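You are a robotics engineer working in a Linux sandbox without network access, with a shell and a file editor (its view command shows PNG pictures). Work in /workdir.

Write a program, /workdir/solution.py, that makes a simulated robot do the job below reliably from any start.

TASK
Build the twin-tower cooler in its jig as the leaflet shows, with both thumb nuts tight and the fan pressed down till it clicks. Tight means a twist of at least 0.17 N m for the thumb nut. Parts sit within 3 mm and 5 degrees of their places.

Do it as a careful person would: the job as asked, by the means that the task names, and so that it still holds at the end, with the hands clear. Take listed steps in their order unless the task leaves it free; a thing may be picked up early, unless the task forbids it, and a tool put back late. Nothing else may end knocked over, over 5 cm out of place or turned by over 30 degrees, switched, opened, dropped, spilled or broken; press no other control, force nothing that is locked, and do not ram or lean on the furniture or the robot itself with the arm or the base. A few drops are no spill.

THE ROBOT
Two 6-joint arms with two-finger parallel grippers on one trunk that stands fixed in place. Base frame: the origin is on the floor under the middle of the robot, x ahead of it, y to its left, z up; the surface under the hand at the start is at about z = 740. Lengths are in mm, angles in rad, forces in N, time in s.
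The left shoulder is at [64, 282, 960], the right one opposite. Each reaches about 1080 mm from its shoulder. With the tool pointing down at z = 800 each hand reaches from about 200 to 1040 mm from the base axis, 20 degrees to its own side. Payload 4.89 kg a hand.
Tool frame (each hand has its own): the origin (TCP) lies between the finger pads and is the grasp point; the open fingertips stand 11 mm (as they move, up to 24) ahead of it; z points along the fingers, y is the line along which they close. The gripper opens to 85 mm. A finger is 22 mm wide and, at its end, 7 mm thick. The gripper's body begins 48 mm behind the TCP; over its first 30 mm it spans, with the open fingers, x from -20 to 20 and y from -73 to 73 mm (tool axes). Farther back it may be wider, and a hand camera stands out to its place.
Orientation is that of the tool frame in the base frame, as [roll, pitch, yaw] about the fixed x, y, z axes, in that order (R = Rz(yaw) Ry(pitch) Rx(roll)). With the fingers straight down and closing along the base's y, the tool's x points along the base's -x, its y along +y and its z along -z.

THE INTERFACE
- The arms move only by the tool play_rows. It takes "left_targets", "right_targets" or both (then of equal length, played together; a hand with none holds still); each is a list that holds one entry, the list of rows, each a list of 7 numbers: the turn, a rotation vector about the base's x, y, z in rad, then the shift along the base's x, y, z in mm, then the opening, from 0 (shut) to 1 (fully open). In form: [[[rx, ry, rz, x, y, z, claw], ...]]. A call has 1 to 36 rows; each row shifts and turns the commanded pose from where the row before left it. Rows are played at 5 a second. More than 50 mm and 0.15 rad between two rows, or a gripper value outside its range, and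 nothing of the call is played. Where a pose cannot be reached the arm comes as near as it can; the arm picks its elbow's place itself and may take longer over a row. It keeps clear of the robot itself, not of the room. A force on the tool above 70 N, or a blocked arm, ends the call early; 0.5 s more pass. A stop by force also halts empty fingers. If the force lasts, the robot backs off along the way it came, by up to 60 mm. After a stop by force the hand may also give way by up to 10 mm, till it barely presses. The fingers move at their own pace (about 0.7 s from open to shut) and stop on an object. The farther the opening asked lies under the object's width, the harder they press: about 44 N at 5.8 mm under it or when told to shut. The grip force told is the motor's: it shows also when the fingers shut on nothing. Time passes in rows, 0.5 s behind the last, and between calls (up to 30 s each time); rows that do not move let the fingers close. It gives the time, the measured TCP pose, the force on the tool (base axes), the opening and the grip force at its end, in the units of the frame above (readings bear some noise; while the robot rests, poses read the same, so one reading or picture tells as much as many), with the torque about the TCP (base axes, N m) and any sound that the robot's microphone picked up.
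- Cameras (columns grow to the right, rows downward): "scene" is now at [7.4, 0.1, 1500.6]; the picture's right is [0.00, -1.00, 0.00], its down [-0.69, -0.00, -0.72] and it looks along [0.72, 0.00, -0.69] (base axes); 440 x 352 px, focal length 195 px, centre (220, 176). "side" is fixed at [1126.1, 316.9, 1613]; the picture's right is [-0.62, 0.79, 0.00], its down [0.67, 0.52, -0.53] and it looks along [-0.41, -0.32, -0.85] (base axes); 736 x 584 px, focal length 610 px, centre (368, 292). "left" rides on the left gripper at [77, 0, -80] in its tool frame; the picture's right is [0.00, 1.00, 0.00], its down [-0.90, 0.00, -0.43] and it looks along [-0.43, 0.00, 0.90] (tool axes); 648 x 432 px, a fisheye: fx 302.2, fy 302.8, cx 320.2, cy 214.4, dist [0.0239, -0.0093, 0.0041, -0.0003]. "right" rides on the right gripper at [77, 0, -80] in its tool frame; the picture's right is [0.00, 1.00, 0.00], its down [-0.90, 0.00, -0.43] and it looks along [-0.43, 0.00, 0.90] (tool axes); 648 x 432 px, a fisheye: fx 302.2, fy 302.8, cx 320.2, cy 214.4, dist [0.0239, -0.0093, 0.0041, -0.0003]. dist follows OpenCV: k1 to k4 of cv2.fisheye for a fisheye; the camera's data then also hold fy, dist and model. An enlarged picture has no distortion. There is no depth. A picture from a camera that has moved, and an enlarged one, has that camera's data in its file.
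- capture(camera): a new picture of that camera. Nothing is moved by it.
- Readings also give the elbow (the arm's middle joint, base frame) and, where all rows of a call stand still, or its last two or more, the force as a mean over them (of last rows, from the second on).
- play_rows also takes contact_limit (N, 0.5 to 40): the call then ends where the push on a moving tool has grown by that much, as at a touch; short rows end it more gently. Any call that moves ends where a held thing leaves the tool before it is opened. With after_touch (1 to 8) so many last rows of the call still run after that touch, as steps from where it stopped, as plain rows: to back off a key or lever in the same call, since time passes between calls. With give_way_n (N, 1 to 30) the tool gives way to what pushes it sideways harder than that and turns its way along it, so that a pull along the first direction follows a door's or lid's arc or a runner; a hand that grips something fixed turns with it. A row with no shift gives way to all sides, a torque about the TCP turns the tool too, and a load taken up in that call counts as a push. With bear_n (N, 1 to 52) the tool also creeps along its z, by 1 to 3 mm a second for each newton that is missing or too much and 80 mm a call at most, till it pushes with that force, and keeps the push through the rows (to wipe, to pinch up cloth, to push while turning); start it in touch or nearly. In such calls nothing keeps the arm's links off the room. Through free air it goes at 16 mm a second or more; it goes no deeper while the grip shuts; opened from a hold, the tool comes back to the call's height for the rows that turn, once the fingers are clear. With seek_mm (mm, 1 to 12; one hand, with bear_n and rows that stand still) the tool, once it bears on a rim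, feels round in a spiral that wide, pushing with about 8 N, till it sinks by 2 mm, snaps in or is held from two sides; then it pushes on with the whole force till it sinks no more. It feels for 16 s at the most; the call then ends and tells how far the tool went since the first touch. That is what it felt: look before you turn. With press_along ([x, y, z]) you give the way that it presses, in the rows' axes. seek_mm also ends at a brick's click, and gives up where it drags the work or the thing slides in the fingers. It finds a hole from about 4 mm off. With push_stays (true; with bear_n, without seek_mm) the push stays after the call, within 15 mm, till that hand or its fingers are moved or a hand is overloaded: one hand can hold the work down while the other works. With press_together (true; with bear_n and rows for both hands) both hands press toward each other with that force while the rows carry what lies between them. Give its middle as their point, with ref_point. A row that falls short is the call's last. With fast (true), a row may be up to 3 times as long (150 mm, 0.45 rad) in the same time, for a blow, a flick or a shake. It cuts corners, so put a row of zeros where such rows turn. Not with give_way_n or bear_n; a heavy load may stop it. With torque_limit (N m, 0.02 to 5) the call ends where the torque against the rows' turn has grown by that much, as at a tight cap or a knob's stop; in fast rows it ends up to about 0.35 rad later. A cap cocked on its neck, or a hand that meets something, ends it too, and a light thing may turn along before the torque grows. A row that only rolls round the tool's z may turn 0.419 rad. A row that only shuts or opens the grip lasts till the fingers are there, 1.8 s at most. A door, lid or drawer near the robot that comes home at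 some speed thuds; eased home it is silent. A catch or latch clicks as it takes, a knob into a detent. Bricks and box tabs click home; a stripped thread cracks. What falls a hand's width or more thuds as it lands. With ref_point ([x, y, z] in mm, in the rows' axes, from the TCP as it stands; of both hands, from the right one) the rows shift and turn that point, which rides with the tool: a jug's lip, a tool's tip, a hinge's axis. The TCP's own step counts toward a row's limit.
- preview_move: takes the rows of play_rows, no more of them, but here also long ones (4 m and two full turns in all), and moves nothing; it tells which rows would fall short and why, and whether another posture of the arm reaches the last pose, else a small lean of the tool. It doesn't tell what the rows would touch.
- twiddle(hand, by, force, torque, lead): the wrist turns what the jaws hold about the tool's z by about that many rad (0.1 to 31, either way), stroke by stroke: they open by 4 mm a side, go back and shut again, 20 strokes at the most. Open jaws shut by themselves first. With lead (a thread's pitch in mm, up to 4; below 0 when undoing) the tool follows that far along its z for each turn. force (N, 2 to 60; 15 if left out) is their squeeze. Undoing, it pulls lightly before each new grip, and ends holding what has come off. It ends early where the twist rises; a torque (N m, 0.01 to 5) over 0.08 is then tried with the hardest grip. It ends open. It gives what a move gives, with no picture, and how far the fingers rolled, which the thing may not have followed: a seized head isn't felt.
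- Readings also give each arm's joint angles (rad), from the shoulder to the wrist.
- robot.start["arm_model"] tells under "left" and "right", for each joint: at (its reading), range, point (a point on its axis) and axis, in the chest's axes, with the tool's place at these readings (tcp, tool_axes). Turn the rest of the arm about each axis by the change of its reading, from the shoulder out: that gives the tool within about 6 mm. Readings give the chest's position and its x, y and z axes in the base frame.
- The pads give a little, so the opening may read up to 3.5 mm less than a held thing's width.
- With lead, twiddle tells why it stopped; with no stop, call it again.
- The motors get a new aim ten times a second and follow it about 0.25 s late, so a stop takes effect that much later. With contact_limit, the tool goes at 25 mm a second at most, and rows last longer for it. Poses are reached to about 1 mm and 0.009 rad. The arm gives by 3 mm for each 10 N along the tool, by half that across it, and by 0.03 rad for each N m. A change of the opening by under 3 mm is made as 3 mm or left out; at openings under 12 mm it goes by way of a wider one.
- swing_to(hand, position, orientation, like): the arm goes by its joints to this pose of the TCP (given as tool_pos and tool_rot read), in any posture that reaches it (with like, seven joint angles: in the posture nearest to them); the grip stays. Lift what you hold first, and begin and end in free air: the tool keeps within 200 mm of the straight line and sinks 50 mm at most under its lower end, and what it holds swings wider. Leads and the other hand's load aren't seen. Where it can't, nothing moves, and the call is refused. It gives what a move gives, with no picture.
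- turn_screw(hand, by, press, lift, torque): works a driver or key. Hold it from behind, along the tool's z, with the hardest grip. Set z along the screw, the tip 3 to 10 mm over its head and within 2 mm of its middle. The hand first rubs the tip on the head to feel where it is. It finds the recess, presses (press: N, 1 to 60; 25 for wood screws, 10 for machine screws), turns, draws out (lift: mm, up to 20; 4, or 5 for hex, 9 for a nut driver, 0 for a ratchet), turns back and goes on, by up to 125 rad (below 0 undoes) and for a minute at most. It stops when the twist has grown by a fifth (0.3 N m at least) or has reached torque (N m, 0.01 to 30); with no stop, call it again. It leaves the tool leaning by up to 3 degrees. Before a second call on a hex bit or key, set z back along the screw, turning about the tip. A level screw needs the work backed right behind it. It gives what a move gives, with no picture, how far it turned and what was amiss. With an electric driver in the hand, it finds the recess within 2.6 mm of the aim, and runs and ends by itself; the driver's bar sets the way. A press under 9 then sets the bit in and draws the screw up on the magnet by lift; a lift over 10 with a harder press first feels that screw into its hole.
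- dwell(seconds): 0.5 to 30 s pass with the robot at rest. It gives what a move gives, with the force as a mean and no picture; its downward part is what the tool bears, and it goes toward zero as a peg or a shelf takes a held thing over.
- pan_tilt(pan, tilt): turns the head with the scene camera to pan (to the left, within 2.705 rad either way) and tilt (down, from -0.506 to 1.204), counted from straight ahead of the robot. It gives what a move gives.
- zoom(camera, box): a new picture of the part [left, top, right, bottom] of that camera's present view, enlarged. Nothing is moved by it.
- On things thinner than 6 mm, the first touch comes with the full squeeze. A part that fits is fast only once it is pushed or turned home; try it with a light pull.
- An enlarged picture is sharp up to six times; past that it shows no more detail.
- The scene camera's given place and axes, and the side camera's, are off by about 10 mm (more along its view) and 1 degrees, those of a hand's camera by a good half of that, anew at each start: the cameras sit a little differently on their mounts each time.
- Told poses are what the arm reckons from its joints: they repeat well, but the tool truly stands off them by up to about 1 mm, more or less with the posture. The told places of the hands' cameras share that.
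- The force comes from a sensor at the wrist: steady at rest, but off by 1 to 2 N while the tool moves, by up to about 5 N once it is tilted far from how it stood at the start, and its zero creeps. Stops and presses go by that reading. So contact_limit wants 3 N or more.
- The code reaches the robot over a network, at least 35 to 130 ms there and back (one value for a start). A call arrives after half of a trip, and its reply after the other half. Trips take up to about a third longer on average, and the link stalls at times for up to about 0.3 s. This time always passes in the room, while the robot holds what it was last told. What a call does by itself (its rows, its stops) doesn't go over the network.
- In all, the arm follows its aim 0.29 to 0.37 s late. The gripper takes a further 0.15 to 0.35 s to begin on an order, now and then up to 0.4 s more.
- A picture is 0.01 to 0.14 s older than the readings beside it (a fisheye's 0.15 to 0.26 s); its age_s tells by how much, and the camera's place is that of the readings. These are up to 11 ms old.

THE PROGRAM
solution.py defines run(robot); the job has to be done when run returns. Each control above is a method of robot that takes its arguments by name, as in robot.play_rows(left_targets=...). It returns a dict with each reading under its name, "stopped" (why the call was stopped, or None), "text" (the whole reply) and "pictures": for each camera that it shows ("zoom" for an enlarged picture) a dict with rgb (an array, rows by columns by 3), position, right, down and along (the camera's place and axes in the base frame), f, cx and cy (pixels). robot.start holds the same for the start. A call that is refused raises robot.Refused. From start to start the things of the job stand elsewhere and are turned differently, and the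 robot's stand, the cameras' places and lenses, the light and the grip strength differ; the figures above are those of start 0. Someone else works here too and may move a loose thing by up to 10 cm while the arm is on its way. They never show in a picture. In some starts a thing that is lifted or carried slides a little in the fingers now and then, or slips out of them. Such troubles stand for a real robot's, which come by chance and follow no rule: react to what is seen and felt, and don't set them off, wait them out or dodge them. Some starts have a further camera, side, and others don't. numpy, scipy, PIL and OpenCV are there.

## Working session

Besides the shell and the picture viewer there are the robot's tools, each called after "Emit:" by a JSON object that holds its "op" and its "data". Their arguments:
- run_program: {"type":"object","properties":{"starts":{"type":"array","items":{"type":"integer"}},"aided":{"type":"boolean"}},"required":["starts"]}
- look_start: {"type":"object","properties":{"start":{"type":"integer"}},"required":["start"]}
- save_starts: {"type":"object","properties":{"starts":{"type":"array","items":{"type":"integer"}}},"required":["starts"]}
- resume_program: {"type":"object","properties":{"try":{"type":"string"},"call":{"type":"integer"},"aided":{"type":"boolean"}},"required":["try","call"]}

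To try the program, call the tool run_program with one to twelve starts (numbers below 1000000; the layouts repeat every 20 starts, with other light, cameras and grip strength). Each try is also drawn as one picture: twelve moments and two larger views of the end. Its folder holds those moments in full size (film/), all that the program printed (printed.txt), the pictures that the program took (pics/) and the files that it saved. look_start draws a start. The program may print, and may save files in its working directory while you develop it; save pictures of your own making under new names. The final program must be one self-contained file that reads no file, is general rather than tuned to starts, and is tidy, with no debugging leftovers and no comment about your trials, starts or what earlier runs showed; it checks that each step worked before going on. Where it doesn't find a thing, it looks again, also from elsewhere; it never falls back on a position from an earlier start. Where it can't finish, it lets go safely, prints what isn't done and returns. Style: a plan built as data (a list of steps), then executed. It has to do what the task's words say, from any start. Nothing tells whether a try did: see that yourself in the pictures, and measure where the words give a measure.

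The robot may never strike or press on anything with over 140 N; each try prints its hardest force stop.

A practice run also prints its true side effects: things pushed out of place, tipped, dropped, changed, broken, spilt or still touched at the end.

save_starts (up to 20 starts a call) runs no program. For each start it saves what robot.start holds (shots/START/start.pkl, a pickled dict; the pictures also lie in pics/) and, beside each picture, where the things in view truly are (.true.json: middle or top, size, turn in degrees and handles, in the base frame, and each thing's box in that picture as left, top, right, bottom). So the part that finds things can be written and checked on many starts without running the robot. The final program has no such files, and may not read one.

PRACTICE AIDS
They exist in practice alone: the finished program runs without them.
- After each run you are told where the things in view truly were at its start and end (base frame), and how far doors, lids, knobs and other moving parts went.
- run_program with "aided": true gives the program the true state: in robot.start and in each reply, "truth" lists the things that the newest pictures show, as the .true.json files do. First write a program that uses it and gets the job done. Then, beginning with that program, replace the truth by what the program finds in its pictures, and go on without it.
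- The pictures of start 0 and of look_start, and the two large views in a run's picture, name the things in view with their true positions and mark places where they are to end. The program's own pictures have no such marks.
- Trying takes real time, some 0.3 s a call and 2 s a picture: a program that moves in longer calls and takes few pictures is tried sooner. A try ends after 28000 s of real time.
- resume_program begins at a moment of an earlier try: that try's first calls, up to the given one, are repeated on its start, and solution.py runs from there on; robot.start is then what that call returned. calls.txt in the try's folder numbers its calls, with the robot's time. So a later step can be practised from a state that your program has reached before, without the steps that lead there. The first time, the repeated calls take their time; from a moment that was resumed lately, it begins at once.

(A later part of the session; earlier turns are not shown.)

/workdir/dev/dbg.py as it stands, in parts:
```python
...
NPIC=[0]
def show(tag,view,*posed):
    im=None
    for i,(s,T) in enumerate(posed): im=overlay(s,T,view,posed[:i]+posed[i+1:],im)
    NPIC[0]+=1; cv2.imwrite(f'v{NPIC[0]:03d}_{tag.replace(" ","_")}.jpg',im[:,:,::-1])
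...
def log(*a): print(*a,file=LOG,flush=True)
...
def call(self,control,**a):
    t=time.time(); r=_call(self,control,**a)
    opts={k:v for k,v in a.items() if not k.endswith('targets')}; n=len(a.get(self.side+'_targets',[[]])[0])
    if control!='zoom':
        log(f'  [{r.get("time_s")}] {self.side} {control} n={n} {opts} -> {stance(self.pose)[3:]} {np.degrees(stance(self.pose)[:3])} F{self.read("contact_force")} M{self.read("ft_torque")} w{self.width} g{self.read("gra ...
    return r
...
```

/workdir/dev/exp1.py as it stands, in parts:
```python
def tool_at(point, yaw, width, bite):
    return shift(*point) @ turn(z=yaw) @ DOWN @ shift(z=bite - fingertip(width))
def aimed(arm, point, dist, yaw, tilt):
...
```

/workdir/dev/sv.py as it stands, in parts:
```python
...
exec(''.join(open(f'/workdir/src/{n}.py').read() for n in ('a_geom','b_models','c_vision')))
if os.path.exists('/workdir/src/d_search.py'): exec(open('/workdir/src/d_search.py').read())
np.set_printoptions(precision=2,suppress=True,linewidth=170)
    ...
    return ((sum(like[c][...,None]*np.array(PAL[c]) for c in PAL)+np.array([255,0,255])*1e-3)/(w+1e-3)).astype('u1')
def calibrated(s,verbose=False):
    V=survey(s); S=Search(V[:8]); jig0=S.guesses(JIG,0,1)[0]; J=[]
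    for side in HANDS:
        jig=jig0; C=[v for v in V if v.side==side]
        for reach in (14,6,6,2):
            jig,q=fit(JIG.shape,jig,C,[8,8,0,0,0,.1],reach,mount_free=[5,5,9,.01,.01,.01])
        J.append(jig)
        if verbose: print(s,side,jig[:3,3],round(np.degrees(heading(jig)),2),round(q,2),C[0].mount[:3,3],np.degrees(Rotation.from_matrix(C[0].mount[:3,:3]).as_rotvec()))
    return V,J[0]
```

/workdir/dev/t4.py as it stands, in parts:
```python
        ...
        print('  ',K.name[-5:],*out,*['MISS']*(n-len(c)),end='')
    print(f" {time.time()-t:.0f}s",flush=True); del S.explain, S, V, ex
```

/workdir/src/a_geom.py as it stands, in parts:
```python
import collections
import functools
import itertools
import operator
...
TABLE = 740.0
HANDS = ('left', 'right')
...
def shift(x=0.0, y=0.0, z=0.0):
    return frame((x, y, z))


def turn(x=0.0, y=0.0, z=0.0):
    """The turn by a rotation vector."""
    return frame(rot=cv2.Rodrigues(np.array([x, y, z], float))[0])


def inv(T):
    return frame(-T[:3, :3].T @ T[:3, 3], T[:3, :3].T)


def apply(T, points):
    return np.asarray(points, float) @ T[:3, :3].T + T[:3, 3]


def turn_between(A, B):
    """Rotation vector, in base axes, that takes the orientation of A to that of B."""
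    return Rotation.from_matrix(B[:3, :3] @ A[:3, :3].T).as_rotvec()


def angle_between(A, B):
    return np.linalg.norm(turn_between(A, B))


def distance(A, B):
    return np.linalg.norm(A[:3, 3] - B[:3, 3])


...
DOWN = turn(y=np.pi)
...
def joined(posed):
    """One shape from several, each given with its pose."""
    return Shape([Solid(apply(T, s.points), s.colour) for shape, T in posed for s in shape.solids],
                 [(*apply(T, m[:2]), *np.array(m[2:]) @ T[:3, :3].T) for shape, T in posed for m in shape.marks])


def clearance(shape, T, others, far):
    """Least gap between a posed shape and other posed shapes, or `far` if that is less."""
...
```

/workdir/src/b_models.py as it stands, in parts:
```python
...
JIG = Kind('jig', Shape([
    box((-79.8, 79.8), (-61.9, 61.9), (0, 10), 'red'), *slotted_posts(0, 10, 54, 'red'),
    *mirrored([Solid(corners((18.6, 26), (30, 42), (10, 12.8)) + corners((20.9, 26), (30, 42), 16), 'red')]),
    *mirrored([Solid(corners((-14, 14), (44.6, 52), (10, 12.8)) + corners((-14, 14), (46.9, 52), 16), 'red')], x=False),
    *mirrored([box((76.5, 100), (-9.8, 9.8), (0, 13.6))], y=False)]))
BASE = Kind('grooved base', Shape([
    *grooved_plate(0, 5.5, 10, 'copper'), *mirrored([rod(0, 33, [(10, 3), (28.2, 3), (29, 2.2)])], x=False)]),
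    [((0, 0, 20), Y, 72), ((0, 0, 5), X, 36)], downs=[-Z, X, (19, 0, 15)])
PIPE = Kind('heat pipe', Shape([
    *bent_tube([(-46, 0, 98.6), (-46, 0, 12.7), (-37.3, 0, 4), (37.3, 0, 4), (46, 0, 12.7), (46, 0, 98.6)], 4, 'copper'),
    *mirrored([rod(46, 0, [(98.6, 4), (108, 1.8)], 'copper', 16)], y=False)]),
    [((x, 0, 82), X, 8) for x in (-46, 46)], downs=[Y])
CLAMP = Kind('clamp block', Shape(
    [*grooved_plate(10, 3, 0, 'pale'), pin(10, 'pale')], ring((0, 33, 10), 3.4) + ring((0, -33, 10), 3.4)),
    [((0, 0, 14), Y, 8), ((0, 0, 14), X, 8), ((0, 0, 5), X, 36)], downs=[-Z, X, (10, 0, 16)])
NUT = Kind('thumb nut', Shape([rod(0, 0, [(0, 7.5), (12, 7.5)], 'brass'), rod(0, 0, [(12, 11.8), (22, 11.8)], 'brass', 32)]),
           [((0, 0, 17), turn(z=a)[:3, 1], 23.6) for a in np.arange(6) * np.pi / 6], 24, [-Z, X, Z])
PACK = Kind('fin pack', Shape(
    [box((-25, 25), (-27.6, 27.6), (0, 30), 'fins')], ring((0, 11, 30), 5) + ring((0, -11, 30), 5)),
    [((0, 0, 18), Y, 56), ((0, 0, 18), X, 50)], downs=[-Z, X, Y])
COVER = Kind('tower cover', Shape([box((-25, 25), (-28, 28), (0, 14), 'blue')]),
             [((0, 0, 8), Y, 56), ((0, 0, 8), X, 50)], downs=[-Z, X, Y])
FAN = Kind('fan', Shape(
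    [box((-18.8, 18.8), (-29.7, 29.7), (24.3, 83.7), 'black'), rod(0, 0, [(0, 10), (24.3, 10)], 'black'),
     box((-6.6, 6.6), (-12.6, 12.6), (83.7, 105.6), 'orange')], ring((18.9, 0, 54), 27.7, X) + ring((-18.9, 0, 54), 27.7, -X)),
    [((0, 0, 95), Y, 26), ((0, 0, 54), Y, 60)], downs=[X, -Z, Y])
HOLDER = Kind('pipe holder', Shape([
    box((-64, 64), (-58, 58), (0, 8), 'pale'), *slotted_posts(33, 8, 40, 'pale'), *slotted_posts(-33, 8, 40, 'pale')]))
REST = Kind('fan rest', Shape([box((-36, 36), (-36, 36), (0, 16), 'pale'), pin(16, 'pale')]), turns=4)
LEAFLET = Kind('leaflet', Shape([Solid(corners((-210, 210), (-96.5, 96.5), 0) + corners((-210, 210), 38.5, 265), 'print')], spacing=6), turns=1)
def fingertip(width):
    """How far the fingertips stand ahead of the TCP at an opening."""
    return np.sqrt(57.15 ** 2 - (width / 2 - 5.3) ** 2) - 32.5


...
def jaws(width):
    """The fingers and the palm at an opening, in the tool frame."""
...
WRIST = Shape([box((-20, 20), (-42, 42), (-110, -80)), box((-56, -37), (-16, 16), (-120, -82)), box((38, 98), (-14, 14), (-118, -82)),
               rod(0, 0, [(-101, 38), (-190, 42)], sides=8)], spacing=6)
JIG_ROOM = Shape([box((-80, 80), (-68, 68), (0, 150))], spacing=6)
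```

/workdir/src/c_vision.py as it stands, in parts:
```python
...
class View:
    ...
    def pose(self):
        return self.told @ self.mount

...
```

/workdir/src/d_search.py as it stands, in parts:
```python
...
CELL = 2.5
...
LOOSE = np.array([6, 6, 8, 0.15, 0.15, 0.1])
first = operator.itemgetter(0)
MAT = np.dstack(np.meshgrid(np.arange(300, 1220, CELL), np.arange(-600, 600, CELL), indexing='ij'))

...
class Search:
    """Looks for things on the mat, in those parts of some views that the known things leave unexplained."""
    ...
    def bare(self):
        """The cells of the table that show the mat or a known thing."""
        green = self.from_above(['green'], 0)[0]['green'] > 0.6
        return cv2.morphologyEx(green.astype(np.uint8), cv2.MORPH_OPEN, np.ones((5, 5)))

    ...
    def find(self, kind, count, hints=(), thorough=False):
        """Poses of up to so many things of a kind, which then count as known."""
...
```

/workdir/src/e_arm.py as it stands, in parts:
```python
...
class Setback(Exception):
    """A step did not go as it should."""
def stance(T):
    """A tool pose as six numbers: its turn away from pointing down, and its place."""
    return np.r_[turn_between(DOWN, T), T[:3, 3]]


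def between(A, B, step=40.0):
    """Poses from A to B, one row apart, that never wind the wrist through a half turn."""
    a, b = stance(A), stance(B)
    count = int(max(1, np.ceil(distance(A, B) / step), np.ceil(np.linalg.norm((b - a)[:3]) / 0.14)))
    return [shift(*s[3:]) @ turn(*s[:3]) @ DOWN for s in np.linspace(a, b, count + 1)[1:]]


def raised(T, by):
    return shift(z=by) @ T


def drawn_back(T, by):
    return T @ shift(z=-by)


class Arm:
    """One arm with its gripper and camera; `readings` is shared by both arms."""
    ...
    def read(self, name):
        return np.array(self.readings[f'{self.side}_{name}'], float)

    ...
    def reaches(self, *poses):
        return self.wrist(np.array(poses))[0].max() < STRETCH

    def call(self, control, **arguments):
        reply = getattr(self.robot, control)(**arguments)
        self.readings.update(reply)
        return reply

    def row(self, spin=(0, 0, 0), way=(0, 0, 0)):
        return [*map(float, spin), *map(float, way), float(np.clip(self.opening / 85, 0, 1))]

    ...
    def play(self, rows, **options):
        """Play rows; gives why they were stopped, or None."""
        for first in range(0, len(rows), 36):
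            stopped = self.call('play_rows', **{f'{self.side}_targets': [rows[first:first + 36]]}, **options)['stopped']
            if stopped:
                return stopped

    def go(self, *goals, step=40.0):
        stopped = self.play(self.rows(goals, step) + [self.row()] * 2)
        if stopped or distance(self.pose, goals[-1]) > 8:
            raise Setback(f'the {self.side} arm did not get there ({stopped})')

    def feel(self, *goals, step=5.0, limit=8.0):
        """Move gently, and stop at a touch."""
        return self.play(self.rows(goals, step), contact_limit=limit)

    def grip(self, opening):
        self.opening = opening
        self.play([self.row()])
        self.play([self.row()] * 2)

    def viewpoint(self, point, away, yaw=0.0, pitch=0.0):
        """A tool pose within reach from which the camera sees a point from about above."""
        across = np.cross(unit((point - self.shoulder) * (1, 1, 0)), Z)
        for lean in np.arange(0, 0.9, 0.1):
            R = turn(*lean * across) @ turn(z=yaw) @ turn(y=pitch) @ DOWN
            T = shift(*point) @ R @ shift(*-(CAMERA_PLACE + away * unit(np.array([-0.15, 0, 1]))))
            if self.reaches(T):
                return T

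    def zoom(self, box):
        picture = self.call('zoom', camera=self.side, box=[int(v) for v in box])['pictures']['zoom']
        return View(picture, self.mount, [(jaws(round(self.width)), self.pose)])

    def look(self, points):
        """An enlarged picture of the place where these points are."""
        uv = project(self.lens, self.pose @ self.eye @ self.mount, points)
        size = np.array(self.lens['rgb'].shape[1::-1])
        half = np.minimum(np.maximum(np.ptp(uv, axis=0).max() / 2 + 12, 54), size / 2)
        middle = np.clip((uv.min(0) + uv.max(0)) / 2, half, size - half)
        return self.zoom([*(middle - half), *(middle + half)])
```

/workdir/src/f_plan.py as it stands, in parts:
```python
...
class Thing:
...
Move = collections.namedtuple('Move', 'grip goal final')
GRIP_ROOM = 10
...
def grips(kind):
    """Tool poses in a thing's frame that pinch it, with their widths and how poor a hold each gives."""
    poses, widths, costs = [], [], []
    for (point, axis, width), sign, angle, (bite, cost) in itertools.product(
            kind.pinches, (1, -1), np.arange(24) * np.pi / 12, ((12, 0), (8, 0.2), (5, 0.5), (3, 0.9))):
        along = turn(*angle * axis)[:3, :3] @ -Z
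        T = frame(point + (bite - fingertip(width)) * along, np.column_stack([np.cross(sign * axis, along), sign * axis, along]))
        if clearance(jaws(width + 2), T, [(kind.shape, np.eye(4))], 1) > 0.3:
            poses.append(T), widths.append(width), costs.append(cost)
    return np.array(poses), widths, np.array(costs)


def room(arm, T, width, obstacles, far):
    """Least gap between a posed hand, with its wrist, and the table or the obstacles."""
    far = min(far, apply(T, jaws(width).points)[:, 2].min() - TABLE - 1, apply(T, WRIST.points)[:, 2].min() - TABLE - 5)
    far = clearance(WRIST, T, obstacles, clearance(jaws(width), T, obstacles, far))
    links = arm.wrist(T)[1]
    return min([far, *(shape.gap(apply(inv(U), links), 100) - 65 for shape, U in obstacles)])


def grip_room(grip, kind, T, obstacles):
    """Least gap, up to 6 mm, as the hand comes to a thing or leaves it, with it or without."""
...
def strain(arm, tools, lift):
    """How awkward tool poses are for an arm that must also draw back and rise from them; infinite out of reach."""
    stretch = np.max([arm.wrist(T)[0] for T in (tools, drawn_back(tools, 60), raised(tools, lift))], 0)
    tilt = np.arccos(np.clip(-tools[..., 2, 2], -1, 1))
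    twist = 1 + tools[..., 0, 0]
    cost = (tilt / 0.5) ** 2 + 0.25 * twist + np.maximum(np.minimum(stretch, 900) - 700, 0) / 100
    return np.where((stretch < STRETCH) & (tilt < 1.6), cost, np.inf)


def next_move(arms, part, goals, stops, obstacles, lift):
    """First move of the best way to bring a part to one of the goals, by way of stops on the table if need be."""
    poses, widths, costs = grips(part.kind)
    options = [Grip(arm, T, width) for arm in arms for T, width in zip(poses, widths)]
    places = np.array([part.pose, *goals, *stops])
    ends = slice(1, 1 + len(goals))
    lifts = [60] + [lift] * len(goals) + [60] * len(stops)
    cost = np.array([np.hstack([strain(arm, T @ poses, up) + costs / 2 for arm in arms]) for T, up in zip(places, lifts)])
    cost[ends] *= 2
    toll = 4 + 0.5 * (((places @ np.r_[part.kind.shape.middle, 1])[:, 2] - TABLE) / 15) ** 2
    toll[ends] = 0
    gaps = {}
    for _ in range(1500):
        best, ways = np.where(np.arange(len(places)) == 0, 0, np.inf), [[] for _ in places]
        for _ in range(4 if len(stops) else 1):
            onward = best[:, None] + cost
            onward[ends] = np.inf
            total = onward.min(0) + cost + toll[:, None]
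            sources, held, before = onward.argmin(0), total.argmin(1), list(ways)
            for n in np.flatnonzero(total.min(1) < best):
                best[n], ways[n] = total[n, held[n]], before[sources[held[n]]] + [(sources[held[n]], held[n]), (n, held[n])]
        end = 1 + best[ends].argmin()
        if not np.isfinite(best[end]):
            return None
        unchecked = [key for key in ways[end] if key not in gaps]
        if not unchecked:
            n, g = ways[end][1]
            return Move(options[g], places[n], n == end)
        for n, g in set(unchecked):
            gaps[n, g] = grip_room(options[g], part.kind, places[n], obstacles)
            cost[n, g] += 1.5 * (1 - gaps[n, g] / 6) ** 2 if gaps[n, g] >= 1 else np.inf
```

```bash
cd /workdir && grep -v "^\[(" runs/012_start19/log.txt | tail -9 | cut -c1-330; cat > src/g_job.py <<'E'
# ---------------------------------------------------------------- the job

Step = collections.namedtuple('Step', 'action kind seat entry proud', defaults=(0, 0))
Load = collections.namedtuple('Load', 'part grip origin')
STROKE = 0.415


class Job:
    """What is known of the bench, and the actions that the plan is made of."""

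    def __init__(self, robot):
        readings = dict(robot.start)
        self.arms = [Arm(robot, readings, side) for side in HANDS]
        self.arm, self.load = self.arms[0], None
        self.jig, self.assembly, self.built = None, JIG.shape, []
        self.fixtures, self.parts, self.bare = [], [], None

    # -------- knowing where things are

    def obstacles(self, but=None):
        return [(self.assembly, self.jig), *((t.kind.shape, t.pose) for t in self.fixtures + self.parts if t is not but)]

    def sweep(self, stands):
        """Pictures of the table from above, half by each hand."""
        views = []
        for arm in self.arms:
            self.use(arm)
            for x, y, z, pitch in stands:
                self.travel(shift(x, arm.sign * y, z) @ turn(y=pitch) @ DOWN)
                views.append(arm.zoom([170, 0, 470, 300]))
        return views

    def calibrate(self, views):
        """Find the jig and, from views all round it, how each camera sits on its hand."""
        guesses = Search(views).guesses(JIG, 0)
        if not guesses:
            raise Setback('the jig is not to be seen')
        found = []
        for arm in self.arms[::-1]:
            self.use(arm)
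            jig = guesses[0]
            for away, yaw in ((300, 1.3), (240, 0), (300, -1.3)):
                self.travel(arm.viewpoint(jig[:3, 3] + (0, 0, 20), away, yaw))
                views.append(arm.look(apply(jig, 1.1 * JIG.shape.points)))
            own = [view for view in views if view.mount is arm.mount]
            for reach in (14, 6, 6, 2):
                jig, quality = fit(JIG.shape, jig, own, [8, 8, 0, 0, 0, 0.1], reach, mount_free=[5, 5, 9, 0.01, 0.01, 0.01])
            if quality < 0.45:
                raise Setback('the jig is not seen clearly')
            found.append(jig)
        self.jig = found[-1]

    def take_stock(self, views):
        """Find the fixtures and the loose parts; gives the kinds of which some are missing."""
        wanted = collections.Counter(step.kind for step in PLAN if step.action is Job.mount and step not in self.built)
        search = Search(views, [(self.assembly, self.jig)])
        self.fixtures, self.parts, missing = [], [], []
        for kind in (LEAFLET, HOLDER, PIPE, FAN, REST, COVER, PACK, CLAMP, BASE, NUT):
            if not kind.pinches:
                self.fixtures += [Thing(kind, T) for T in search.find(kind, 1)]
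                continue
            slots = [t.pose @ shift(0, y, 8) for t in self.fixtures for y in (-44, -22, 22, 44) if (t.kind, kind) == (HOLDER, PIPE)]
            seats = [self.jig @ raised(step.seat, up) for step in PLAN if step.kind is kind and step not in self.built
                     and step.action is Job.mount for up in np.arange(0, step.entry, 12)]
            found = search.find(kind, wanted[kind], slots)
            found += search.find(kind, wanted[kind] - len(found), slots + seats, thorough=True)
            self.parts += [Thing(kind, T) for T in found]
            missing += [kind] * (wanted[kind] - len(found))
        self.bare = search.bare() * search.mat
        return missing

    def survey(self):
        """Look the table over; where a part is missing, look again from elsewhere."""
        views = self.sweep([(520, 400, 1100, 0), (830, 400, 1100, -0.2), (830, 130, 1100, -0.2), (520, 130, 1100, 0)])
        if self.jig is None:
            self.calibrate(views)
        if self.take_stock(views):
            self.take_stock(views + self.sweep([(640, 520, 1060, 0), (700, 270, 1040, 0), (680, 0, 1040, 0), (440, 200, 1040, 0)]))

    def stops(self, part):
        """Poses on free parts of the mat in which a part can be set down."""
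        free = self.bare.copy()
        for shape, T in self.obstacles(part):
            cells = (apply(T, shape.points)[:, 1::-1] - MAT[0, 0, ::-1]) / CELL
            cv2.fillConvexPoly(free, cv2.convexHull(cells.astype(np.int32)), 0)
        spare = CELL * cv2.distanceTransform(np.pad(free, 1), cv2.DIST_L2, 5)[1:-1, 1:-1] - part.kind.shape.radius
        merit = np.minimum(spare, 50) - 0.12 * np.linalg.norm(MAT - (self.jig[:2, 3] - (120, 0)), axis=2)
        merit[(spare < 8) | (MAT[..., 0] > 900)] = -np.inf
        poses = []
        for _ in range(6):
            cell = np.unravel_index(merit.argmax(), merit.shape)
            if np.isfinite(merit[cell]):
                poses += [shift(*MAT[cell], TABLE) @ turn(z=yaw) @ shift(*-apply(rest, part.kind.shape.middle)[:2]) @ rest
                          for rest in part.kind.rests for yaw in np.arange(12) * np.pi / 6]
            merit[np.linalg.norm(MAT - MAT[cell], axis=2) < 120] = -np.inf
        return poses

    # -------- moving about

    def use(self, arm):
        """Go on with this arm; the other waits aside."""
        for other in self.arms:
            if other is not arm and distance(other.pose, other.home) > 20:
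                self.arm = other
                self.travel(other.home)
        self.arm = arm

    def travel(self, goal, held=None):
        """Rise as far as is needed to pass over everything, go across, and come down to the goal."""
        arm, start = self.arm, self.arm.pose
        obstacles = self.obstacles(self.load and self.load.part) if self.jig is not None else []
        moving = [(jaws(round(arm.width)), np.eye(4)), (WRIST, np.eye(4))]
        if self.load:
            moving.append((self.load.part.kind.shape, inv(self.load.grip.pose) if held is None else held))

        def free(T):
            return room(arm, T, round(arm.width), obstacles, 15) >= 15 and all(
                apply(T @ U, shape.points)[:, 2].min() > TABLE + 55 and clearance(shape, T @ U, obstacles, 15) >= 15 for shape, U in moving)

        for level in np.arange(min(start[2, 3], goal[2, 3]), 1160, 15):
            ends = [raised(T, max(0, level - T[2, 3])) for T in (start, goal)]
            if all(free(T) for T in ends + between(*ends, 30)):
                return arm.go(*ends, goal)
        raise Setback('there is no free way')

    # -------- handling parts

    def pick(self, part, grip):
        arm, shape = grip.arm, part.kind.shape
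        self.use(arm)
        arm.opening = min(85, grip.width + GRIP_ROOM)
        self.travel(drawn_back(part.pose @ grip.pose, 60))
        view = arm.look(apply(part.pose, shape.middle + 1.2 * (shape.points - shape.middle)))
        T, quality = fit(shape, part.pose, [view], [4, 4, 1, 0.02, 0.02, 0.08], 6, self.obstacles(part))
        if quality < 0.4:
            raise Setback(f'the {part.kind.name} is not where it was')
        part.pose, tool = T, T @ grip.pose
        arm.go(drawn_back(tool, 45))
        arm.feel(tool)
        if distance(arm.pose, tool) > 3:
            raise Setback(f'the fingers met something on their way to the {part.kind.name}')
        arm.grip(max(0, grip.width - 8))
        if not -4.5 < arm.width - grip.width < 2.5:
            raise Setback(f'the fingers missed the {part.kind.name}')
        self.load = Load(part, grip, arm.pose)
        if arm.feel(raised(arm.pose, 45 if part.kind is PIPE else 15), limit=15):
            raise Setback(f'the {part.kind.name} did not come free')

    def line_up(self, goal, entry, on_jig):
        """Bring the load over its goal, going by pictures that show both; gives the tool's pose at the goal."""
        arm, shape = self.arm, self.load.part.kind.shape
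        held, jig, seat = inv(self.load.grip.pose), self.jig, inv(self.jig) @ goal
        self.travel(raised(goal @ inv(held), entry + 8))
        for _ in range(4):
            tool = arm.pose
            view = arm.look(np.vstack([apply(tool @ held, shape.points), apply(goal, 1.3 * shape.points)]))
            axes = np.kron(np.eye(2), tool[:3, :3])
            for slides in ([0], [0.12, -0.12, 0.25, -0.25]):
                T, quality = max((fit(shape, tool @ turn(y=a) @ held, [view], axes * [3, 1, 3, 0.02, 0.08, 0.05], 6, [(self.assembly, jig)])
                                  for a in slides), key=second)
                if quality > 0.5:
                    break
            if quality < 0.35:
                raise Setback(f'the {self.load.part.kind.name} does not sit right in the fingers')
            if on_jig:
                jig = fit(self.assembly, jig, [view], [1, 1, 0.5, 0.002, 0.002, 0.005], 3, [(shape, T)])[0]
            held, goal = inv(tool) @ T, jig @ seat
            over = raised(goal @ inv(held), entry + 8)
            if distance(over, tool) < 3 and angle_between(over, tool) < 0.04:
                break
            arm.go(raised(over, 4), over)
        return goal @ inv(held)

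    def let_go(self):
        self.arm.grip(min(85, self.load.grip.width + GRIP_ROOM))
        self.load = None
        self.arm.go(drawn_back(self.arm.pose, 45), step=15)

    def set_down(self, goal):
        part, tool = self.load.part, self.line_up(goal, 12, False)
        self.arm.go(raised(tool, 12))
        self.arm.feel(raised(tool, -3), step=3, limit=4)
        part.pose = goal
        self.let_go()

    def insert(self, step, goal):
        """Lower the load into its seat; where it meets something early, lift it and try a little to the side."""
        arm = self.arm
        for aside in ((0, 0), (0, 0), (1.2, 0), (-1.2, 0), (0, 1.2), (0, -1.2)):
            tool = shift(*aside) @ self.line_up(goal, step.entry, True)
            arm.go(raised(tool, step.entry + 4), raised(tool, step.entry))
            arm.feel(raised(tool, -2), step=3)
            self.check_hold()
            if arm.pose[2, 3] - tool[2, 3] < step.proud + 1.5:
                self.load.part.pose = goal
                return self.let_go()
            arm.feel(raised(arm.pose, step.entry + 8 + tool[2, 3] - arm.pose[2, 3]), limit=20)
        raise Setback(f'the {step.kind.name} does not go in')

    def check_hold(self):
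        if self.arm.width < self.load.grip.width - 5:
            raise Setback(f'the {self.load.part.kind.name} slipped out of the fingers')

    def set_aside(self, part):
        move = next_move(self.arms, part, [T for T in self.stops(part) if T[2, 2] < 0.5 or part.kind is not FAN], [], self.obstacles(part), 60)
        if move is None:
            raise Setback(f'the {part.kind.name} is in the way and cannot be gripped')
        self.pick(part, move.grip)
        self.set_down(move.goal)

    def seated(self, step, T, proud):
        """Whether a part in this pose sits in the seat of a step."""
        off = inv(self.jig @ step.seat) @ T
        return (np.hypot(*off[:2, 3]) < 2.5 and -2.5 < off[2, 3] < proud + 2.5
                and min(angle_between(off, A) for A in step.kind.alike) < 0.07 + np.pi / 24 * (step.kind is NUT))

    def inspect(self, step, T):
        """The pose that a part near its seat is seen in, or None."""
        shape, rest = step.kind.shape, joined([(JIG.shape, np.eye(4)), *((s.kind.shape, s.seat) for s in self.built if s.seat is not step.seat)])
        view = self.arm.look(apply(T, shape.middle + 1.5 * (shape.points - shape.middle)))
        jig = fit(rest, self.jig, [view], [1, 1, 0.5, 0.002, 0.002, 0.005], 3, [(shape, T)])[0]
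        T, quality = fit(shape, jig @ inv(self.jig) @ T, [view], [2, 2, 2, 0.02, 0.02, 0.03], 4, [(rest, jig)])
        return self.jig @ inv(jig) @ T if quality > 0.35 else None

    def recover(self):
        """Put back what is held, take the hand clear, and look the table over afresh."""
        arm = self.arm
        if self.load and arm.width > self.load.grip.width - 5:
            if distance(arm.pose, self.load.origin) > 20:
                self.travel(raised(self.load.origin, 50))
            arm.feel(raised(self.load.origin, -2), step=3, limit=5)
            self.let_go()
        self.load = None
        arm.grip(min(85, arm.width + GRIP_ROOM) if arm.opening < arm.width - 2 else arm.opening)
        if arm.pose[2, 3] < TABLE + 220:
            arm.feel(drawn_back(arm.pose, 40), limit=20)

    # -------- the actions

    def mount(self, step):
        """Bring a part of the step's kind into its seat."""
        seats = [self.jig @ step.seat @ A for A in step.kind.alike]
        for _ in range(8):
            spares = sorted((p for p in self.parts if p.kind is step.kind), key=lambda p: distance(p.pose, seats[0]))
            if not spares:
                raise Setback(f'no {step.kind.name} is to be seen')
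            if self.seated(step, spares[0].pose, step.proud):
                self.parts.remove(spares[0])
                self.built.append(step)
                self.assembly = joined([(JIG.shape, np.eye(4)), *((s.kind.shape, s.seat) for s in self.built)])
                return
            stray = [p for p in self.parts if p is not spares[0] and clearance(p.kind.shape, p.pose, [(JIG_ROOM, self.jig)], 1) < 0]
            if stray:
                self.set_aside(stray[0])
                continue
            plans = ((p, next_move(self.arms, p, seats, self.stops(p), self.obstacles(p), step.entry + 25)) for p in spares)
            part, move = next((plan for plan in plans if plan[1]), (spares[0], None))
            if move is None:
                others = [p for p in self.parts if p is not part and distance(p.pose, part.pose) < 130]
                if not others:
                    raise Setback(f'the {step.kind.name} cannot be gripped')
                self.set_aside(min(others, key=lambda p: distance(p.pose, part.pose)))
                continue
            self.pick(part, move.grip)
            if not move.final:
                self.set_down(move.goal)
                continue
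            self.insert(step, move.goal)
            part.pose = self.inspect(step, raised(move.goal, max(0, step.proud - 1.5)))
            if part.pose is None or not self.seated(step, part.pose, step.proud):
                self.parts.remove(part)
                raise Setback(f'the {step.kind.name} is not seen in its seat')
        raise Setback(f'the {step.kind.name} does not get to its seat')

    def over(self, point, width, yaws):
        """Take the better arm above a point of the assembly; gives the tool's pose with the fingertips there."""
        tools = np.array([self.jig @ shift(*point) @ turn(z=yaw) @ DOWN @ shift(z=-fingertip(width)) for yaw in yaws])
        costs = np.array([strain(arm, tools, 70) + 0.3 * (arm is not self.arm) for arm in self.arms])
        arm, tool = np.unravel_index(costs.argmin(), costs.shape)
        if not np.isfinite(costs.min()):
            raise Setback('the jig is out of reach')
        self.use(self.arms[arm])
        self.arm.opening = width
        self.travel(raised(tools[tool], 45))
        view = self.arm.look(apply(self.jig, self.assembly.points))
        return fit(self.assembly, self.jig, [view], [1, 1, 0.5, 0.002, 0.002, 0.005], 3)[0] @ inv(self.jig) @ tools[tool]

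    def straddle(self, step):
        """Lower the open fingers round a nut, turned back for a stroke that passes clear of the pipes."""
        tool = self.over(apply(step.seat, (0, 0, 13)), 34, (STROKE, STROKE + np.pi))
        self.arm.go(raised(tool, 25))
        self.arm.feel(tool, step=3)
        if distance(self.arm.pose, tool) > 2.5:
            raise Setback('the fingers do not get round the thumb nut')
        return tool

    def run_down(self, step):
        """Turn a nut down its stud until it bears."""
        arm, rows = self.straddle(step) is not None and self.arm, []
        for arm.opening, way in ((16, -1), (34, 1)) * 4:
            rows += [arm.row(), *[arm.row((0, 0, way * STROKE))] * 2, arm.row()]
        bears = any(arm.play(rows, torque_limit=0.1) for _ in range(16))
        arm.grip(34)
        arm.go(raised(arm.pose, 45), step=15)
        T = self.inspect(step, self.jig @ step.seat)
        if not bears or T is None or not self.seated(step, T, 0):
            raise Setback('the thumb nut has not run down')

    def tighten(self, step):
        tool, arm = self.straddle(step), self.arm
        for _ in range(6):
            tight = 'torque asked' in str(arm.call('twiddle', hand=arm.side, by=0.8, lead=1.0, torque=0.26)['stopped'])
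            arm.grip(34)
            if tight:
                return arm.go(raised(arm.pose, 45), step=15)
            arm.go(tool)
        raise Setback('the thumb nut does not get tight')

    def press(self, step):
        """Push the fan down by its tab until it clicks."""
        tool, arm = self.over(apply(step.seat, (0, 0, 105.6)), 0, (0, np.pi)), self.arm
        arm.go(raised(tool, 14))
        arm.feel(raised(tool, -2), step=2, limit=5)
        for force in (15, 30, 50):
            arm.play([arm.row()] * 10, bear_n=force)
        arm.go(raised(tool, 45), step=15)
        T = self.inspect(step, self.jig @ step.seat)
        if T is None or not self.seated(step, T, 0):
            raise Setback('the fan has not gone home')


NUT_SEATS = [shift(0, y, 30) for y in (33, -33)]
FAN_SEAT = shift(z=30)
PLAN = [
    Step(Job.mount, BASE, shift(z=10), entry=16),
    *(Step(Job.mount, PIPE, shift(0, y, 15.5), entry=47) for y in (11, -11)),
    Step(Job.mount, CLAMP, shift(z=20), entry=28),
    *(step for seat in NUT_SEATS for step in (Step(Job.mount, NUT, seat, entry=18, proud=7.5), Step(Job.run_down, NUT, seat))),
    *(Step(Job.tighten, NUT, seat) for seat in NUT_SEATS),
    *(Step(Job.mount, PACK, shift(x, 0, z), entry=131 - z) for z in (54, 84) for x in (46, -46)),
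    *(Step(Job.mount, COVER, shift(x, 0, 114), entry=17) for x in (46, -46)),
    Step(Job.mount, FAN, FAN_SEAT, entry=82, proud=8),
    Step(Job.press, FAN, FAN_SEAT),
]


def run(robot):
    job, done, setbacks, informed = Job(robot), 0, 0, False
    while done < len(PLAN) and setbacks < 6:
        try:
            if not informed:
                job.recover()
                job.survey()
                informed = True
            PLAN[done].action(job, PLAN[done])
            done, setbacks = done + 1, 0
        except (Setback, robot.Refused) as setback:
            print(f'Setback: {setback}')
            setbacks, informed = setbacks + 1, False
    try:
        job.recover()
        job.use(None)
    except (Setback, robot.Refused) as setback:
        print(f'The hands could not be parked: {setback}')
    for step in PLAN[done:]:
        print(f'Not done: {step.action.__name__.replace("_", " ")} {step.kind.name}')
E
python - <<'E'
s=open('/workdir/src/g_job.py').read()
s=s.replace("Step = collections.namedtuple('Step', 'action kind seat entry proud', defaults=(0, 0))\n",'''@dataclasses.dataclass(eq=False)
class Step:
    """An action on a part whose place in the jig is `seat`. It comes in from `entry` above, and may stay `proud`."""
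    action: object
    kind: Kind
    seat: np.ndarray
    entry: float = 0
    proud: float = 0


''')
s=s.replace("        arm, rows = self.straddle(step) is not None and self.arm, []\n","        self.straddle(step)\n        arm, rows = self.arm, []\n")
open('/workdir/src/g_job.py','w').write(s)
s=open('/workdir/src/a_geom.py').read()
s=s.replace("import functools\n","import dataclasses\nimport functools\n")
open('/workdir/src/a_geom.py','w').write(s)
s=open('/workdir/src/d_search.py').read()
s=s.replace("first = operator.itemgetter(0)\n","first, second = operator.itemgetter(0), operator.itemgetter(1)\n")
open('/workdir/src/d_search.py','w').write(s+'\n' if not s.endswith('\n') else s)
s=open('/workdir/src/e_arm.py').read()
s=s.replace("""            if self.reaches(T):
                return T
""","""            if self.reaches(T):
                return T
        raise Setback(f'the {self.side} camera cannot get to see a place')
""").replace("def viewpoint(self, point, away, yaw=0.0, pitch=0.0):","def viewpoint(self, point, away, yaw):").replace("turn(z=yaw) @ turn(y=pitch) @ DOWN","turn(z=yaw) @ DOWN")
open('/workdir/src/e_arm.py','w').write(s+'\n\n')
E
cat > dev/dbg2.py <<'E'
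NAME={id(k.shape):k.name for k in (JIG,BASE,PIPE,CLAMP,NUT,PACK,COVER,FAN,HOLDER,REST,LEAFLET)}
import sys
_fit=fit
def fit(shape,T,views,free,reach=3.0,others=(),mount_free=None):
    U,q=_fit(shape,T,views,free,reach,others,mount_free)
    f=sys._getframe(1); caller=f.f_code.co_name
    if caller=='<genexpr>': caller=f.f_back.f_code.co_name
    if caller!='refined':
        d=inv(T)@U; m=apply(U,shape.middle)-apply(T,shape.middle); nm=NAME.get(id(shape),'asm')
        log(f'    fit {caller} {nm} q={q:.2f} moved {m} {np.degrees(turn_between(T,U))}')
        if caller!='calibrate' and (nm not in('asm','jig') or caller=='over'):
            show(caller+'_'+nm,views[0],(shape,U),*[o for o in others if id(o[0]) not in NAME or o[0] is JIG.shape]); log(f'    pic {NPIC[0]}')
    return U,q
def traced(name):
    f=getattr(Job,name)
    def g(self,*a,**k):
        t=time.time(); what=[x.kind.name for x in a if hasattr(x,'kind')]
        log(f'> {name}',*what)
        try: r=f(self,*a,**k)
        except Setback as e:
            if not hasattr(e,'told'): log('!! SETBACK',e); e.told=1
            raise
        if name=='take_stock':
            log('  stock',*[f'{t.kind.name[-5:]}{apply(t.pose,t.kind.shape.middle).round().astype(int)}t{np.degrees(np.arccos(t.pose[2,2].clip(-1,1))):.0f}' for t in self.fixtures+self.parts],'MISSING',[k.name for k in r],f'{time.time()-t:.0f}s')
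            NPIC[0]+=1
            pickle.dump(dict(views=[dict(pic=dict(v.picture),side=[x.side for x in self.arms if x.mount is v.mount][0],pose=v.blockers[0][1],mount=v.mount) for v in a[0]],jig=self.jig,built=[PLAN.index(s) for s in self.built]),open(f'stock{NPIC[0]:03d}.pkl','wb'))
        if name=='calibrate': pickle.dump(dict(jig=self.jig,mounts=[x.mount for x in self.arms],offsets=[x.offset for x in self.arms],eyes=[x.eye for x in self.arms]),open('cal.pkl','wb'))
        return r
    g.__name__=name
    setattr(Job,name,g)
    for s in PLAN:
        if s.action is f: s.action=g
for n in 'survey calibrate take_stock pick set_down insert set_aside recover mount run_down tighten press'.split(): traced(n)
_nm=next_move
def next_move(arms,part,goals,stops,obstacles,lift):
    t=time.time(); m=_nm(arms,part,goals,stops,obstacles,lift)
    log('  plan',part.kind.name,m and f'{m.grip.arm.side} w{m.grip.width} from {stance(part.pose@m.grip.pose)[3:]} {np.degrees(stance(part.pose@m.grip.pose)[:3])} to {stance(m.goal@m.grip.pose)[3:]} {np.degrees(stance(m.goal@m.grip.pose)[:3])} final={m.final}',f'{time.time()-t:.1f}s')
    return m
E
cat > mk.sh <<'E'
#!/bin/sh
cd /workdir; cat src/a_geom.py src/b_models.py src/c_vision.py src/d_search.py src/e_arm.py src/f_plan.py src/g_job.py "$@" > solution.py; python -m py_compile solution.py
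E
cat > dev/t7.py <<'E'
exec(open('/workdir/dev/sv.py').read())
exec(''.join(open(f'/workdir/src/{n}.py').read() for n in ('e_arm','f_plan','g_job')))
class Rb: start=pickle.load(open('/workdir/shots/0/start.pkl','rb'))
def desc(T): s=stance(T); return f'{s[3:].round().astype(int)} tilt{np.degrees(np.arccos(-T[2,2])):.0f} yaw{np.degrees(s[2]):.0f}'
for s in map(int,sys.argv[1:]):
    V,jig=calibrated(s); J=Job(Rb); J.jig=jig; print('start',s,J.take_stock(V))
    def pick(part,grip): J.load=Load(part,grip,None); print(f'  {part.kind.name[-5:]} {grip.arm.side[0]} w{grip.width} {desc(part.pose@grip.pose)}',end='')
    def down(goal): J.load.part.pose=goal; print(f' -> STOP {desc(goal@J.load.grip.pose)} up{goal[2,2]:.0f}',end='')
    def ins(step,goal): J.load.part.pose=goal; print(f' -> {desc(goal@J.load.grip.pose)}',end='')
    J.pick,J.set_down,J.insert,J.inspect=pick,down,ins,lambda step,T:T
    for st in PLAN:
        if st.action is Job.mount:
            t=time.time()
            try: J.mount(st)
            except Setback as e: print('SETBACK',e); J.built.append(st)
            print(f' {time.time()-t:.1f}s')
E
./mk.sh dev/dbg.py dev/dbg2.py; python dev/t7.py 120 121
```

```text
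  [464.4] left play_rows n=3 {} -> [712.8 149.9 804.9] [ 0.22  0.55 97.32] F[-3.7 -0.8  0.5] M[ 0.   -0.1   0.19] w23.7 g29.4 (2.2s)  {"left joints allow a turn about the tool's z of": [4.887, -1.047]}
  [465.7] left play_rows n=3 {} -> [712.7 149.4 804.9] [-0.07  0.21 91.71] F[-4.1 -2.1  1.5] M[0.08 0.06 0.33] w23.7 g29.7 (2.4s)  {"left joints allow a turn about the tool's z of": [4.712, -1.222]}
  [467.0] left play_rows n=3 {} -> [712.8 150.2 804.9] [-0.    0.43 85.98] F[-3.6 -1.8  1. ] M[ 0.1  -0.07  0.25] w23.9 g30.4 (2.4s)  {"left joints allow a turn about the tool's z of": [4.712, -1.222]}
  [468.3] left play_rows n=3 {} -> [712.8 150.1 804.8] [-0.04  0.21 79.9 ] F[-3.9 -1.1  0.8] M[0.1  0.01 0.18] w23.9 g29.2 (2.1s)  {"left joints allow a turn about the tool's z of": [4.538, -1.396]}
  [469.6] left play_rows n=3 {} -> [712.9 149.9 804.8] [ 0.19  0.53 74.29] F[-3.8 -0.9  0.3] M[ 0.1  -0.01  0.22] w23.7 g29.5 (2.1s)  {"left joints allow a turn about the tool's z of": [4.538, -1.571]}
  [470.9] left play_rows n=3 {} -> [712.9 150.  804.7] [ 0.11  0.44 68.62] F[-3.7 -0.8  0.8] M[0.04 0.   0.33] w23.7 g30.4 (2.2s)  {"left joints allow a turn about the tool's z of": [4.363, -1.571]}
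  [472.5] left play_rows n=1 {} -> [713.4 150.  804.9] [ 0.01  0.15 67.99] F[ 0.  -0.6  0.4] M[ 0.07 -0.01 -0.01] w32.3 g0.1 (2.0s)  {"left joints allow a turn about the tool's z of": [4.363, -1.571]}
  [473.6] left play_rows n=2 {} -> [713.4 150.  804.9] [ 0.01  0.15 67.99] F[-0.1 -0.5 -0.1] M[ 0.06 -0.02  0.  ] w32.3 g0.1 (0.6s)  {"left joints allow a turn about the tool's z of": [4.363, -1.571]}
  [475.9] left play_rows n=8 {} -> [713.4 150.  804.9] [  0.02   0.28 114.11] F[-1.1 -0.6  0.4] M[ 0.09 -0.19  0.  ] w32.3 g0.1 (1.3s)  {"left joints allow a turn about the tool's z of": [5.236, -0.873]}
start 120 []
  fan l w60 [754 161 789] tilt1 yaw67 -> STOP [679 312 773] tilt0 yaw0 up0   base l w72 [645 -44 767] tilt0 yaw89 -> [830  51 778] tilt0 yaw90 1.1s
   pipe l w8 [854 318 841] tilt16 yaw-0 -> [816  97 850] tilt15 yaw-0 0.6s
   pipe l w8 [920 319 841] tilt16 yaw0 -> [838  97 850] tilt15 yaw-0 0.6s
  block l w8 [655  48 775] tilt0 yaw82 -> [830  51 796] tilt0 yaw90 0.8s
  b nut l w23.6 [ 637 -257  773] tilt15 yaw-30 -> [793  51 803] tilt15 yaw-0 2.7s
  b nut r w23.6 [ 639 -363  773] tilt15 yaw1 -> [860  48 803] tilt15 yaw45 2.3s
   pack r w56 [964 -23 768] tilt45 yaw75 -> STOP [650  46 769] tilt45 yaw57 up1   pack l w50 [655  55 767] tilt0 yaw-30 -> [830  97 821] tilt0 yaw-0 1.9s
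   pack r w50 [ 867 -126  771] tilt15 yaw97 -> [827   5 825] tilt15 yaw-0 0.7s
   pack l w50 [ 650 -182  771] tilt15 yaw4 -> [827  97 855] tilt15 yaw-0 0.7s
   pack r w50 [ 984 -231  771] tilt15 yaw-6 -> [827   5 855] tilt15 yaw-0 0.6s
  cover r w50 [ 772 -224  766] tilt15 yaw7 -> [825  97 880] tilt15 yaw-0 0.8s
  cover r w50 [ 858 -346  765] tilt0 yaw-64 -> [830   5 878] tilt0 yaw-0 0.8s
  fan l w60 [679 312 766] tilt0 yaw0 -> STOP [656  56 766] tilt0 yaw60 up0  fan l w26 [684 106 768] tilt60 yaw54 -> [830  60 882] tilt30 yaw-88 1.2s
start 121 []
  fan l w60 [761 118 777] tilt1 yaw-17 -> STOP [541 500 769] tilt15 yaw-0 up0   base l w72 [485 368 768] tilt0 yaw1 -> [679 150 778] tilt0 yaw-90 0.6s
   pipe l w8 [708 366 842] tilt1 yaw-8 -> [668 104 850] tilt0 yaw0 0.3s
   pipe l w8 [642 375 846] tilt1 yaw-8 -> [690 104 850] tilt0 yaw0 0.4s
  block l w8 [531 116 775] tilt0 yaw-83 -> [679 150 796] tilt0 yaw-90 0.6s
  b nut l w23.6 [497 221 773] tilt0 yaw0 -> [646 150 803] tilt0 yaw-90 7.1s
  b nut l w23.6 [609 -57 773] tilt0 yaw-1 -> [712 150 803] tilt0 yaw-90 5.2s
   pack l w50 [514   2 767] tilt0 yaw-18 -> [679 196 821] tilt0 yaw0 0.6s
   pack l w50 [733 -88 767] tilt0 yaw23 -> [679 104 821] tilt0 yaw0 0.6s
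   pack l w50 [ 739 -174  767] tilt0 yaw2 -> [679 196 851] tilt0 yaw0 0.6s
   pack r w50 [ 853 -144  766] tilt0 yaw-53 -> [679 104 851] tilt0 yaw0 0.7s
  cover l w50 [ 526 -142  766] tilt0 yaw58 -> [679 196 880] tilt0 yaw0 0.8s
  cover r w50 [ 648 -226  766] tilt0 yaw-39 -> [679 104 880] tilt0 yaw0 1.1s
  fan l w60 [544 500 766] tilt0 yaw-0 -> STOP [517 149 766] tilt0 yaw60 up0  fan l w26 [488  99 768] tilt60 yaw-107 -> [679 159 882] tilt30 yaw-88 1.3s
```

```bash
cd /workdir && python - <<'E'
s=open('/workdir/src/f_plan.py').read()
s=s.replace("(tilt / 0.5) ** 2","(tilt / 0.3) ** 2")
s=s.replace("""    cost = np.array([np.hstack([strain(arm, T @ poses, up) + costs / 2 for arm in arms]) for T, up in zip(places, lifts)])
""","""    cost = np.array([np.hstack([strain(arm, T @ poses, up) + costs / 2 for arm in arms]) for T, up in zip(places, lifts)])
    mix = np.sqrt(np.arange(2, 18)).reshape(4, 4)
    tags = np.array([np.hstack([(T @ poses * mix).sum((1, 2)) + widths + arm.sign for arm in arms]) for T in places])
""")
s=s.replace("    gaps = {}\n","    checked = np.zeros(cost.shape, bool)\n")
old=s[s.index("        unchecked = [key"):]
new="""        if all(checked[key] for key in ways[end]):
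            n, g = ways[end][1]
            return Move(options[g], places[n], n == end)
        for n, g in ways[end]:
            if not checked[n, g]:
                gap, same = grip_room(options[g], part.kind, places[n], obstacles), np.abs(tags - tags[n, g]) < 1e-6
                cost[same] += 1.5 * (1 - gap / 6) ** 2 if gap >= 1 else np.inf
                checked |= same


"""
s=s.replace(old,new).replace("return np.array(poses), widths, np.array(costs)","return np.array(poses), np.array(widths), np.array(costs)")
open('/workdir/src/f_plan.py','w').write(s)
s=open('/workdir/dev/dbg.py').read()
s=s.replace("{k:v for k,v in r.items() if not k.startswith(('left_','right_','chest','head','text','time_s','stopped','pictures','truth')) and 'joints allow' not in k} or ''","{k:v for k,v in r.items() if not k.startswith(('left_','right_','chest','head','text','time_s','stopped','pictures','truth')) and 'joints allow' not in k} or ''")
s=s.replace("{stance(self.pose)[3:]} {np.degrees(stance(self.pose)[:3])} F{self.read(\"contact_force\")} M{self.read(\"ft_torque\")}","{stance(self.pose)[3:].round(1)} {np.degrees(stance(self.pose)[:3]).round(1)} F{self.read(\"contact_force\")} M{self.read(\"ft_torque\")[2]}").replace(" ({time.time()-t:.1f}s)","").replace("{self.side} {control} n={n} {opts}","{self.side[0]} {control[:4]} n={n} {opts or \"\"}")
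open('/workdir/dev/dbg.py','w').write(s)
E
./mk.sh dev/dbg.py dev/dbg2.py; python dev/t7.py 120 124 | cut -c1-200
```

```text
start 120 []
  fan l w60 [754 161 789] tilt1 yaw67 -> STOP [679 312 773] tilt0 yaw0 up0   base l w72 [645 -44 767] tilt0 yaw89 -> [830  51 778] tilt0 yaw90 0.7s
   pipe l w8 [857 318 842] tilt1 yaw0 -> [819  97 850] tilt0 yaw-0 0.4s
   pipe l w8 [923 319 842] tilt1 yaw0 -> [841  96 850] tilt0 yaw-0 0.3s
  block l w8 [655  48 775] tilt0 yaw82 -> [830  51 796] tilt0 yaw90 0.6s
  b nut l w23.6 [ 641 -259  774] tilt0 yaw0 -> [797  51 803] tilt0 yaw90 2.5s
  b nut r w23.6 [ 639 -363  773] tilt15 yaw1 -> [860  48 803] tilt15 yaw45 1.0s
   pack r w56 [964 -23 768] tilt45 yaw75 -> STOP [650  46 769] tilt45 yaw57 up1   pack l w50 [655  55 767] tilt0 yaw-30 -> [830  97 821] tilt0 yaw-0 1.3s
   pack r w50 [ 866 -122  768] tilt0 yaw-82 -> [830   5 821] tilt0 yaw-0 0.5s
   pack l w50 [ 653 -182  767] tilt0 yaw4 -> [830  97 851] tilt0 yaw-0 0.6s
   pack r w50 [ 984 -231  771] tilt15 yaw-6 -> [827   5 855] tilt15 yaw-0 0.6s
  cover r w50 [ 772 -224  766] tilt15 yaw7 -> [825  97 880] tilt15 yaw-0 0.7s
  cover r w50 [ 858 -346  765] tilt0 yaw-64 -> [830   5 878] tilt0 yaw-0 0.6s
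  fan l w60 [679 312 766] tilt0 yaw0 -> STOP [656  56 766] tilt0 yaw60 up0  fan l w26 [684 106 768] tilt60 yaw54 -> [830  60 882] tilt30 yaw-88 0.9s
start 124 []
   base r w72 [660 -58 769] tilt0 yaw38 -> [830   0 778] tilt0 yaw-90 0.3s
   pipe l w8 [801 275 839] tilt1 yaw5 -> [819  46 850] tilt0 yaw0 0.2s
   pipe l w8 [866 282 844] tilt1 yaw5 -> [841  46 850] tilt0 yaw0 0.3s
  block r w8 [683  53 777] tilt0 yaw-86 -> [830   0 796] tilt0 yaw-90 0.5s
  b nut r w23.6 [920 -44 773] tilt15 yaw30 -> [793   0 803] tilt15 yaw0 1.1s
  b nut r w23.6 [967 -29 774] tilt30 yaw28 -> STOP [690  30 774] tilt30 yaw-0 up1  b nut r w23.6 [696  30 773] tilt15 yaw-0 -> [860  -3 803] tilt15 yaw45 3.6s
   pack r w56 [ 930 -114  767] tilt15 yaw-0 -> [830  44 820] tilt15 yaw89 0.5s
   pack r w50 [ 804 -163  767] tilt0 yaw45 -> [830 -46 821] tilt0 yaw0 0.5s
   pack l w50 [ 643 -181  768] tilt0 yaw-89 -> [830  46 851] tilt0 yaw0 0.6s
   pack r w56 [ 991 -249  770] tilt15 yaw-31 -> [830 -49 854] tilt15 yaw89 0.5s
  cover r w50 [ 764 -318  766] tilt15 yaw-1 -> [825  46 880] tilt15 yaw0 0.7s
  cover r w50 [ 766 -435  766] tilt0 yaw-61 -> [830 -46 880] tilt0 yaw0 0.7s
  fan l w26 [606 210 786] tilt53 yaw-45 -> [830  10 882] tilt30 yaw88 0.6s
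```

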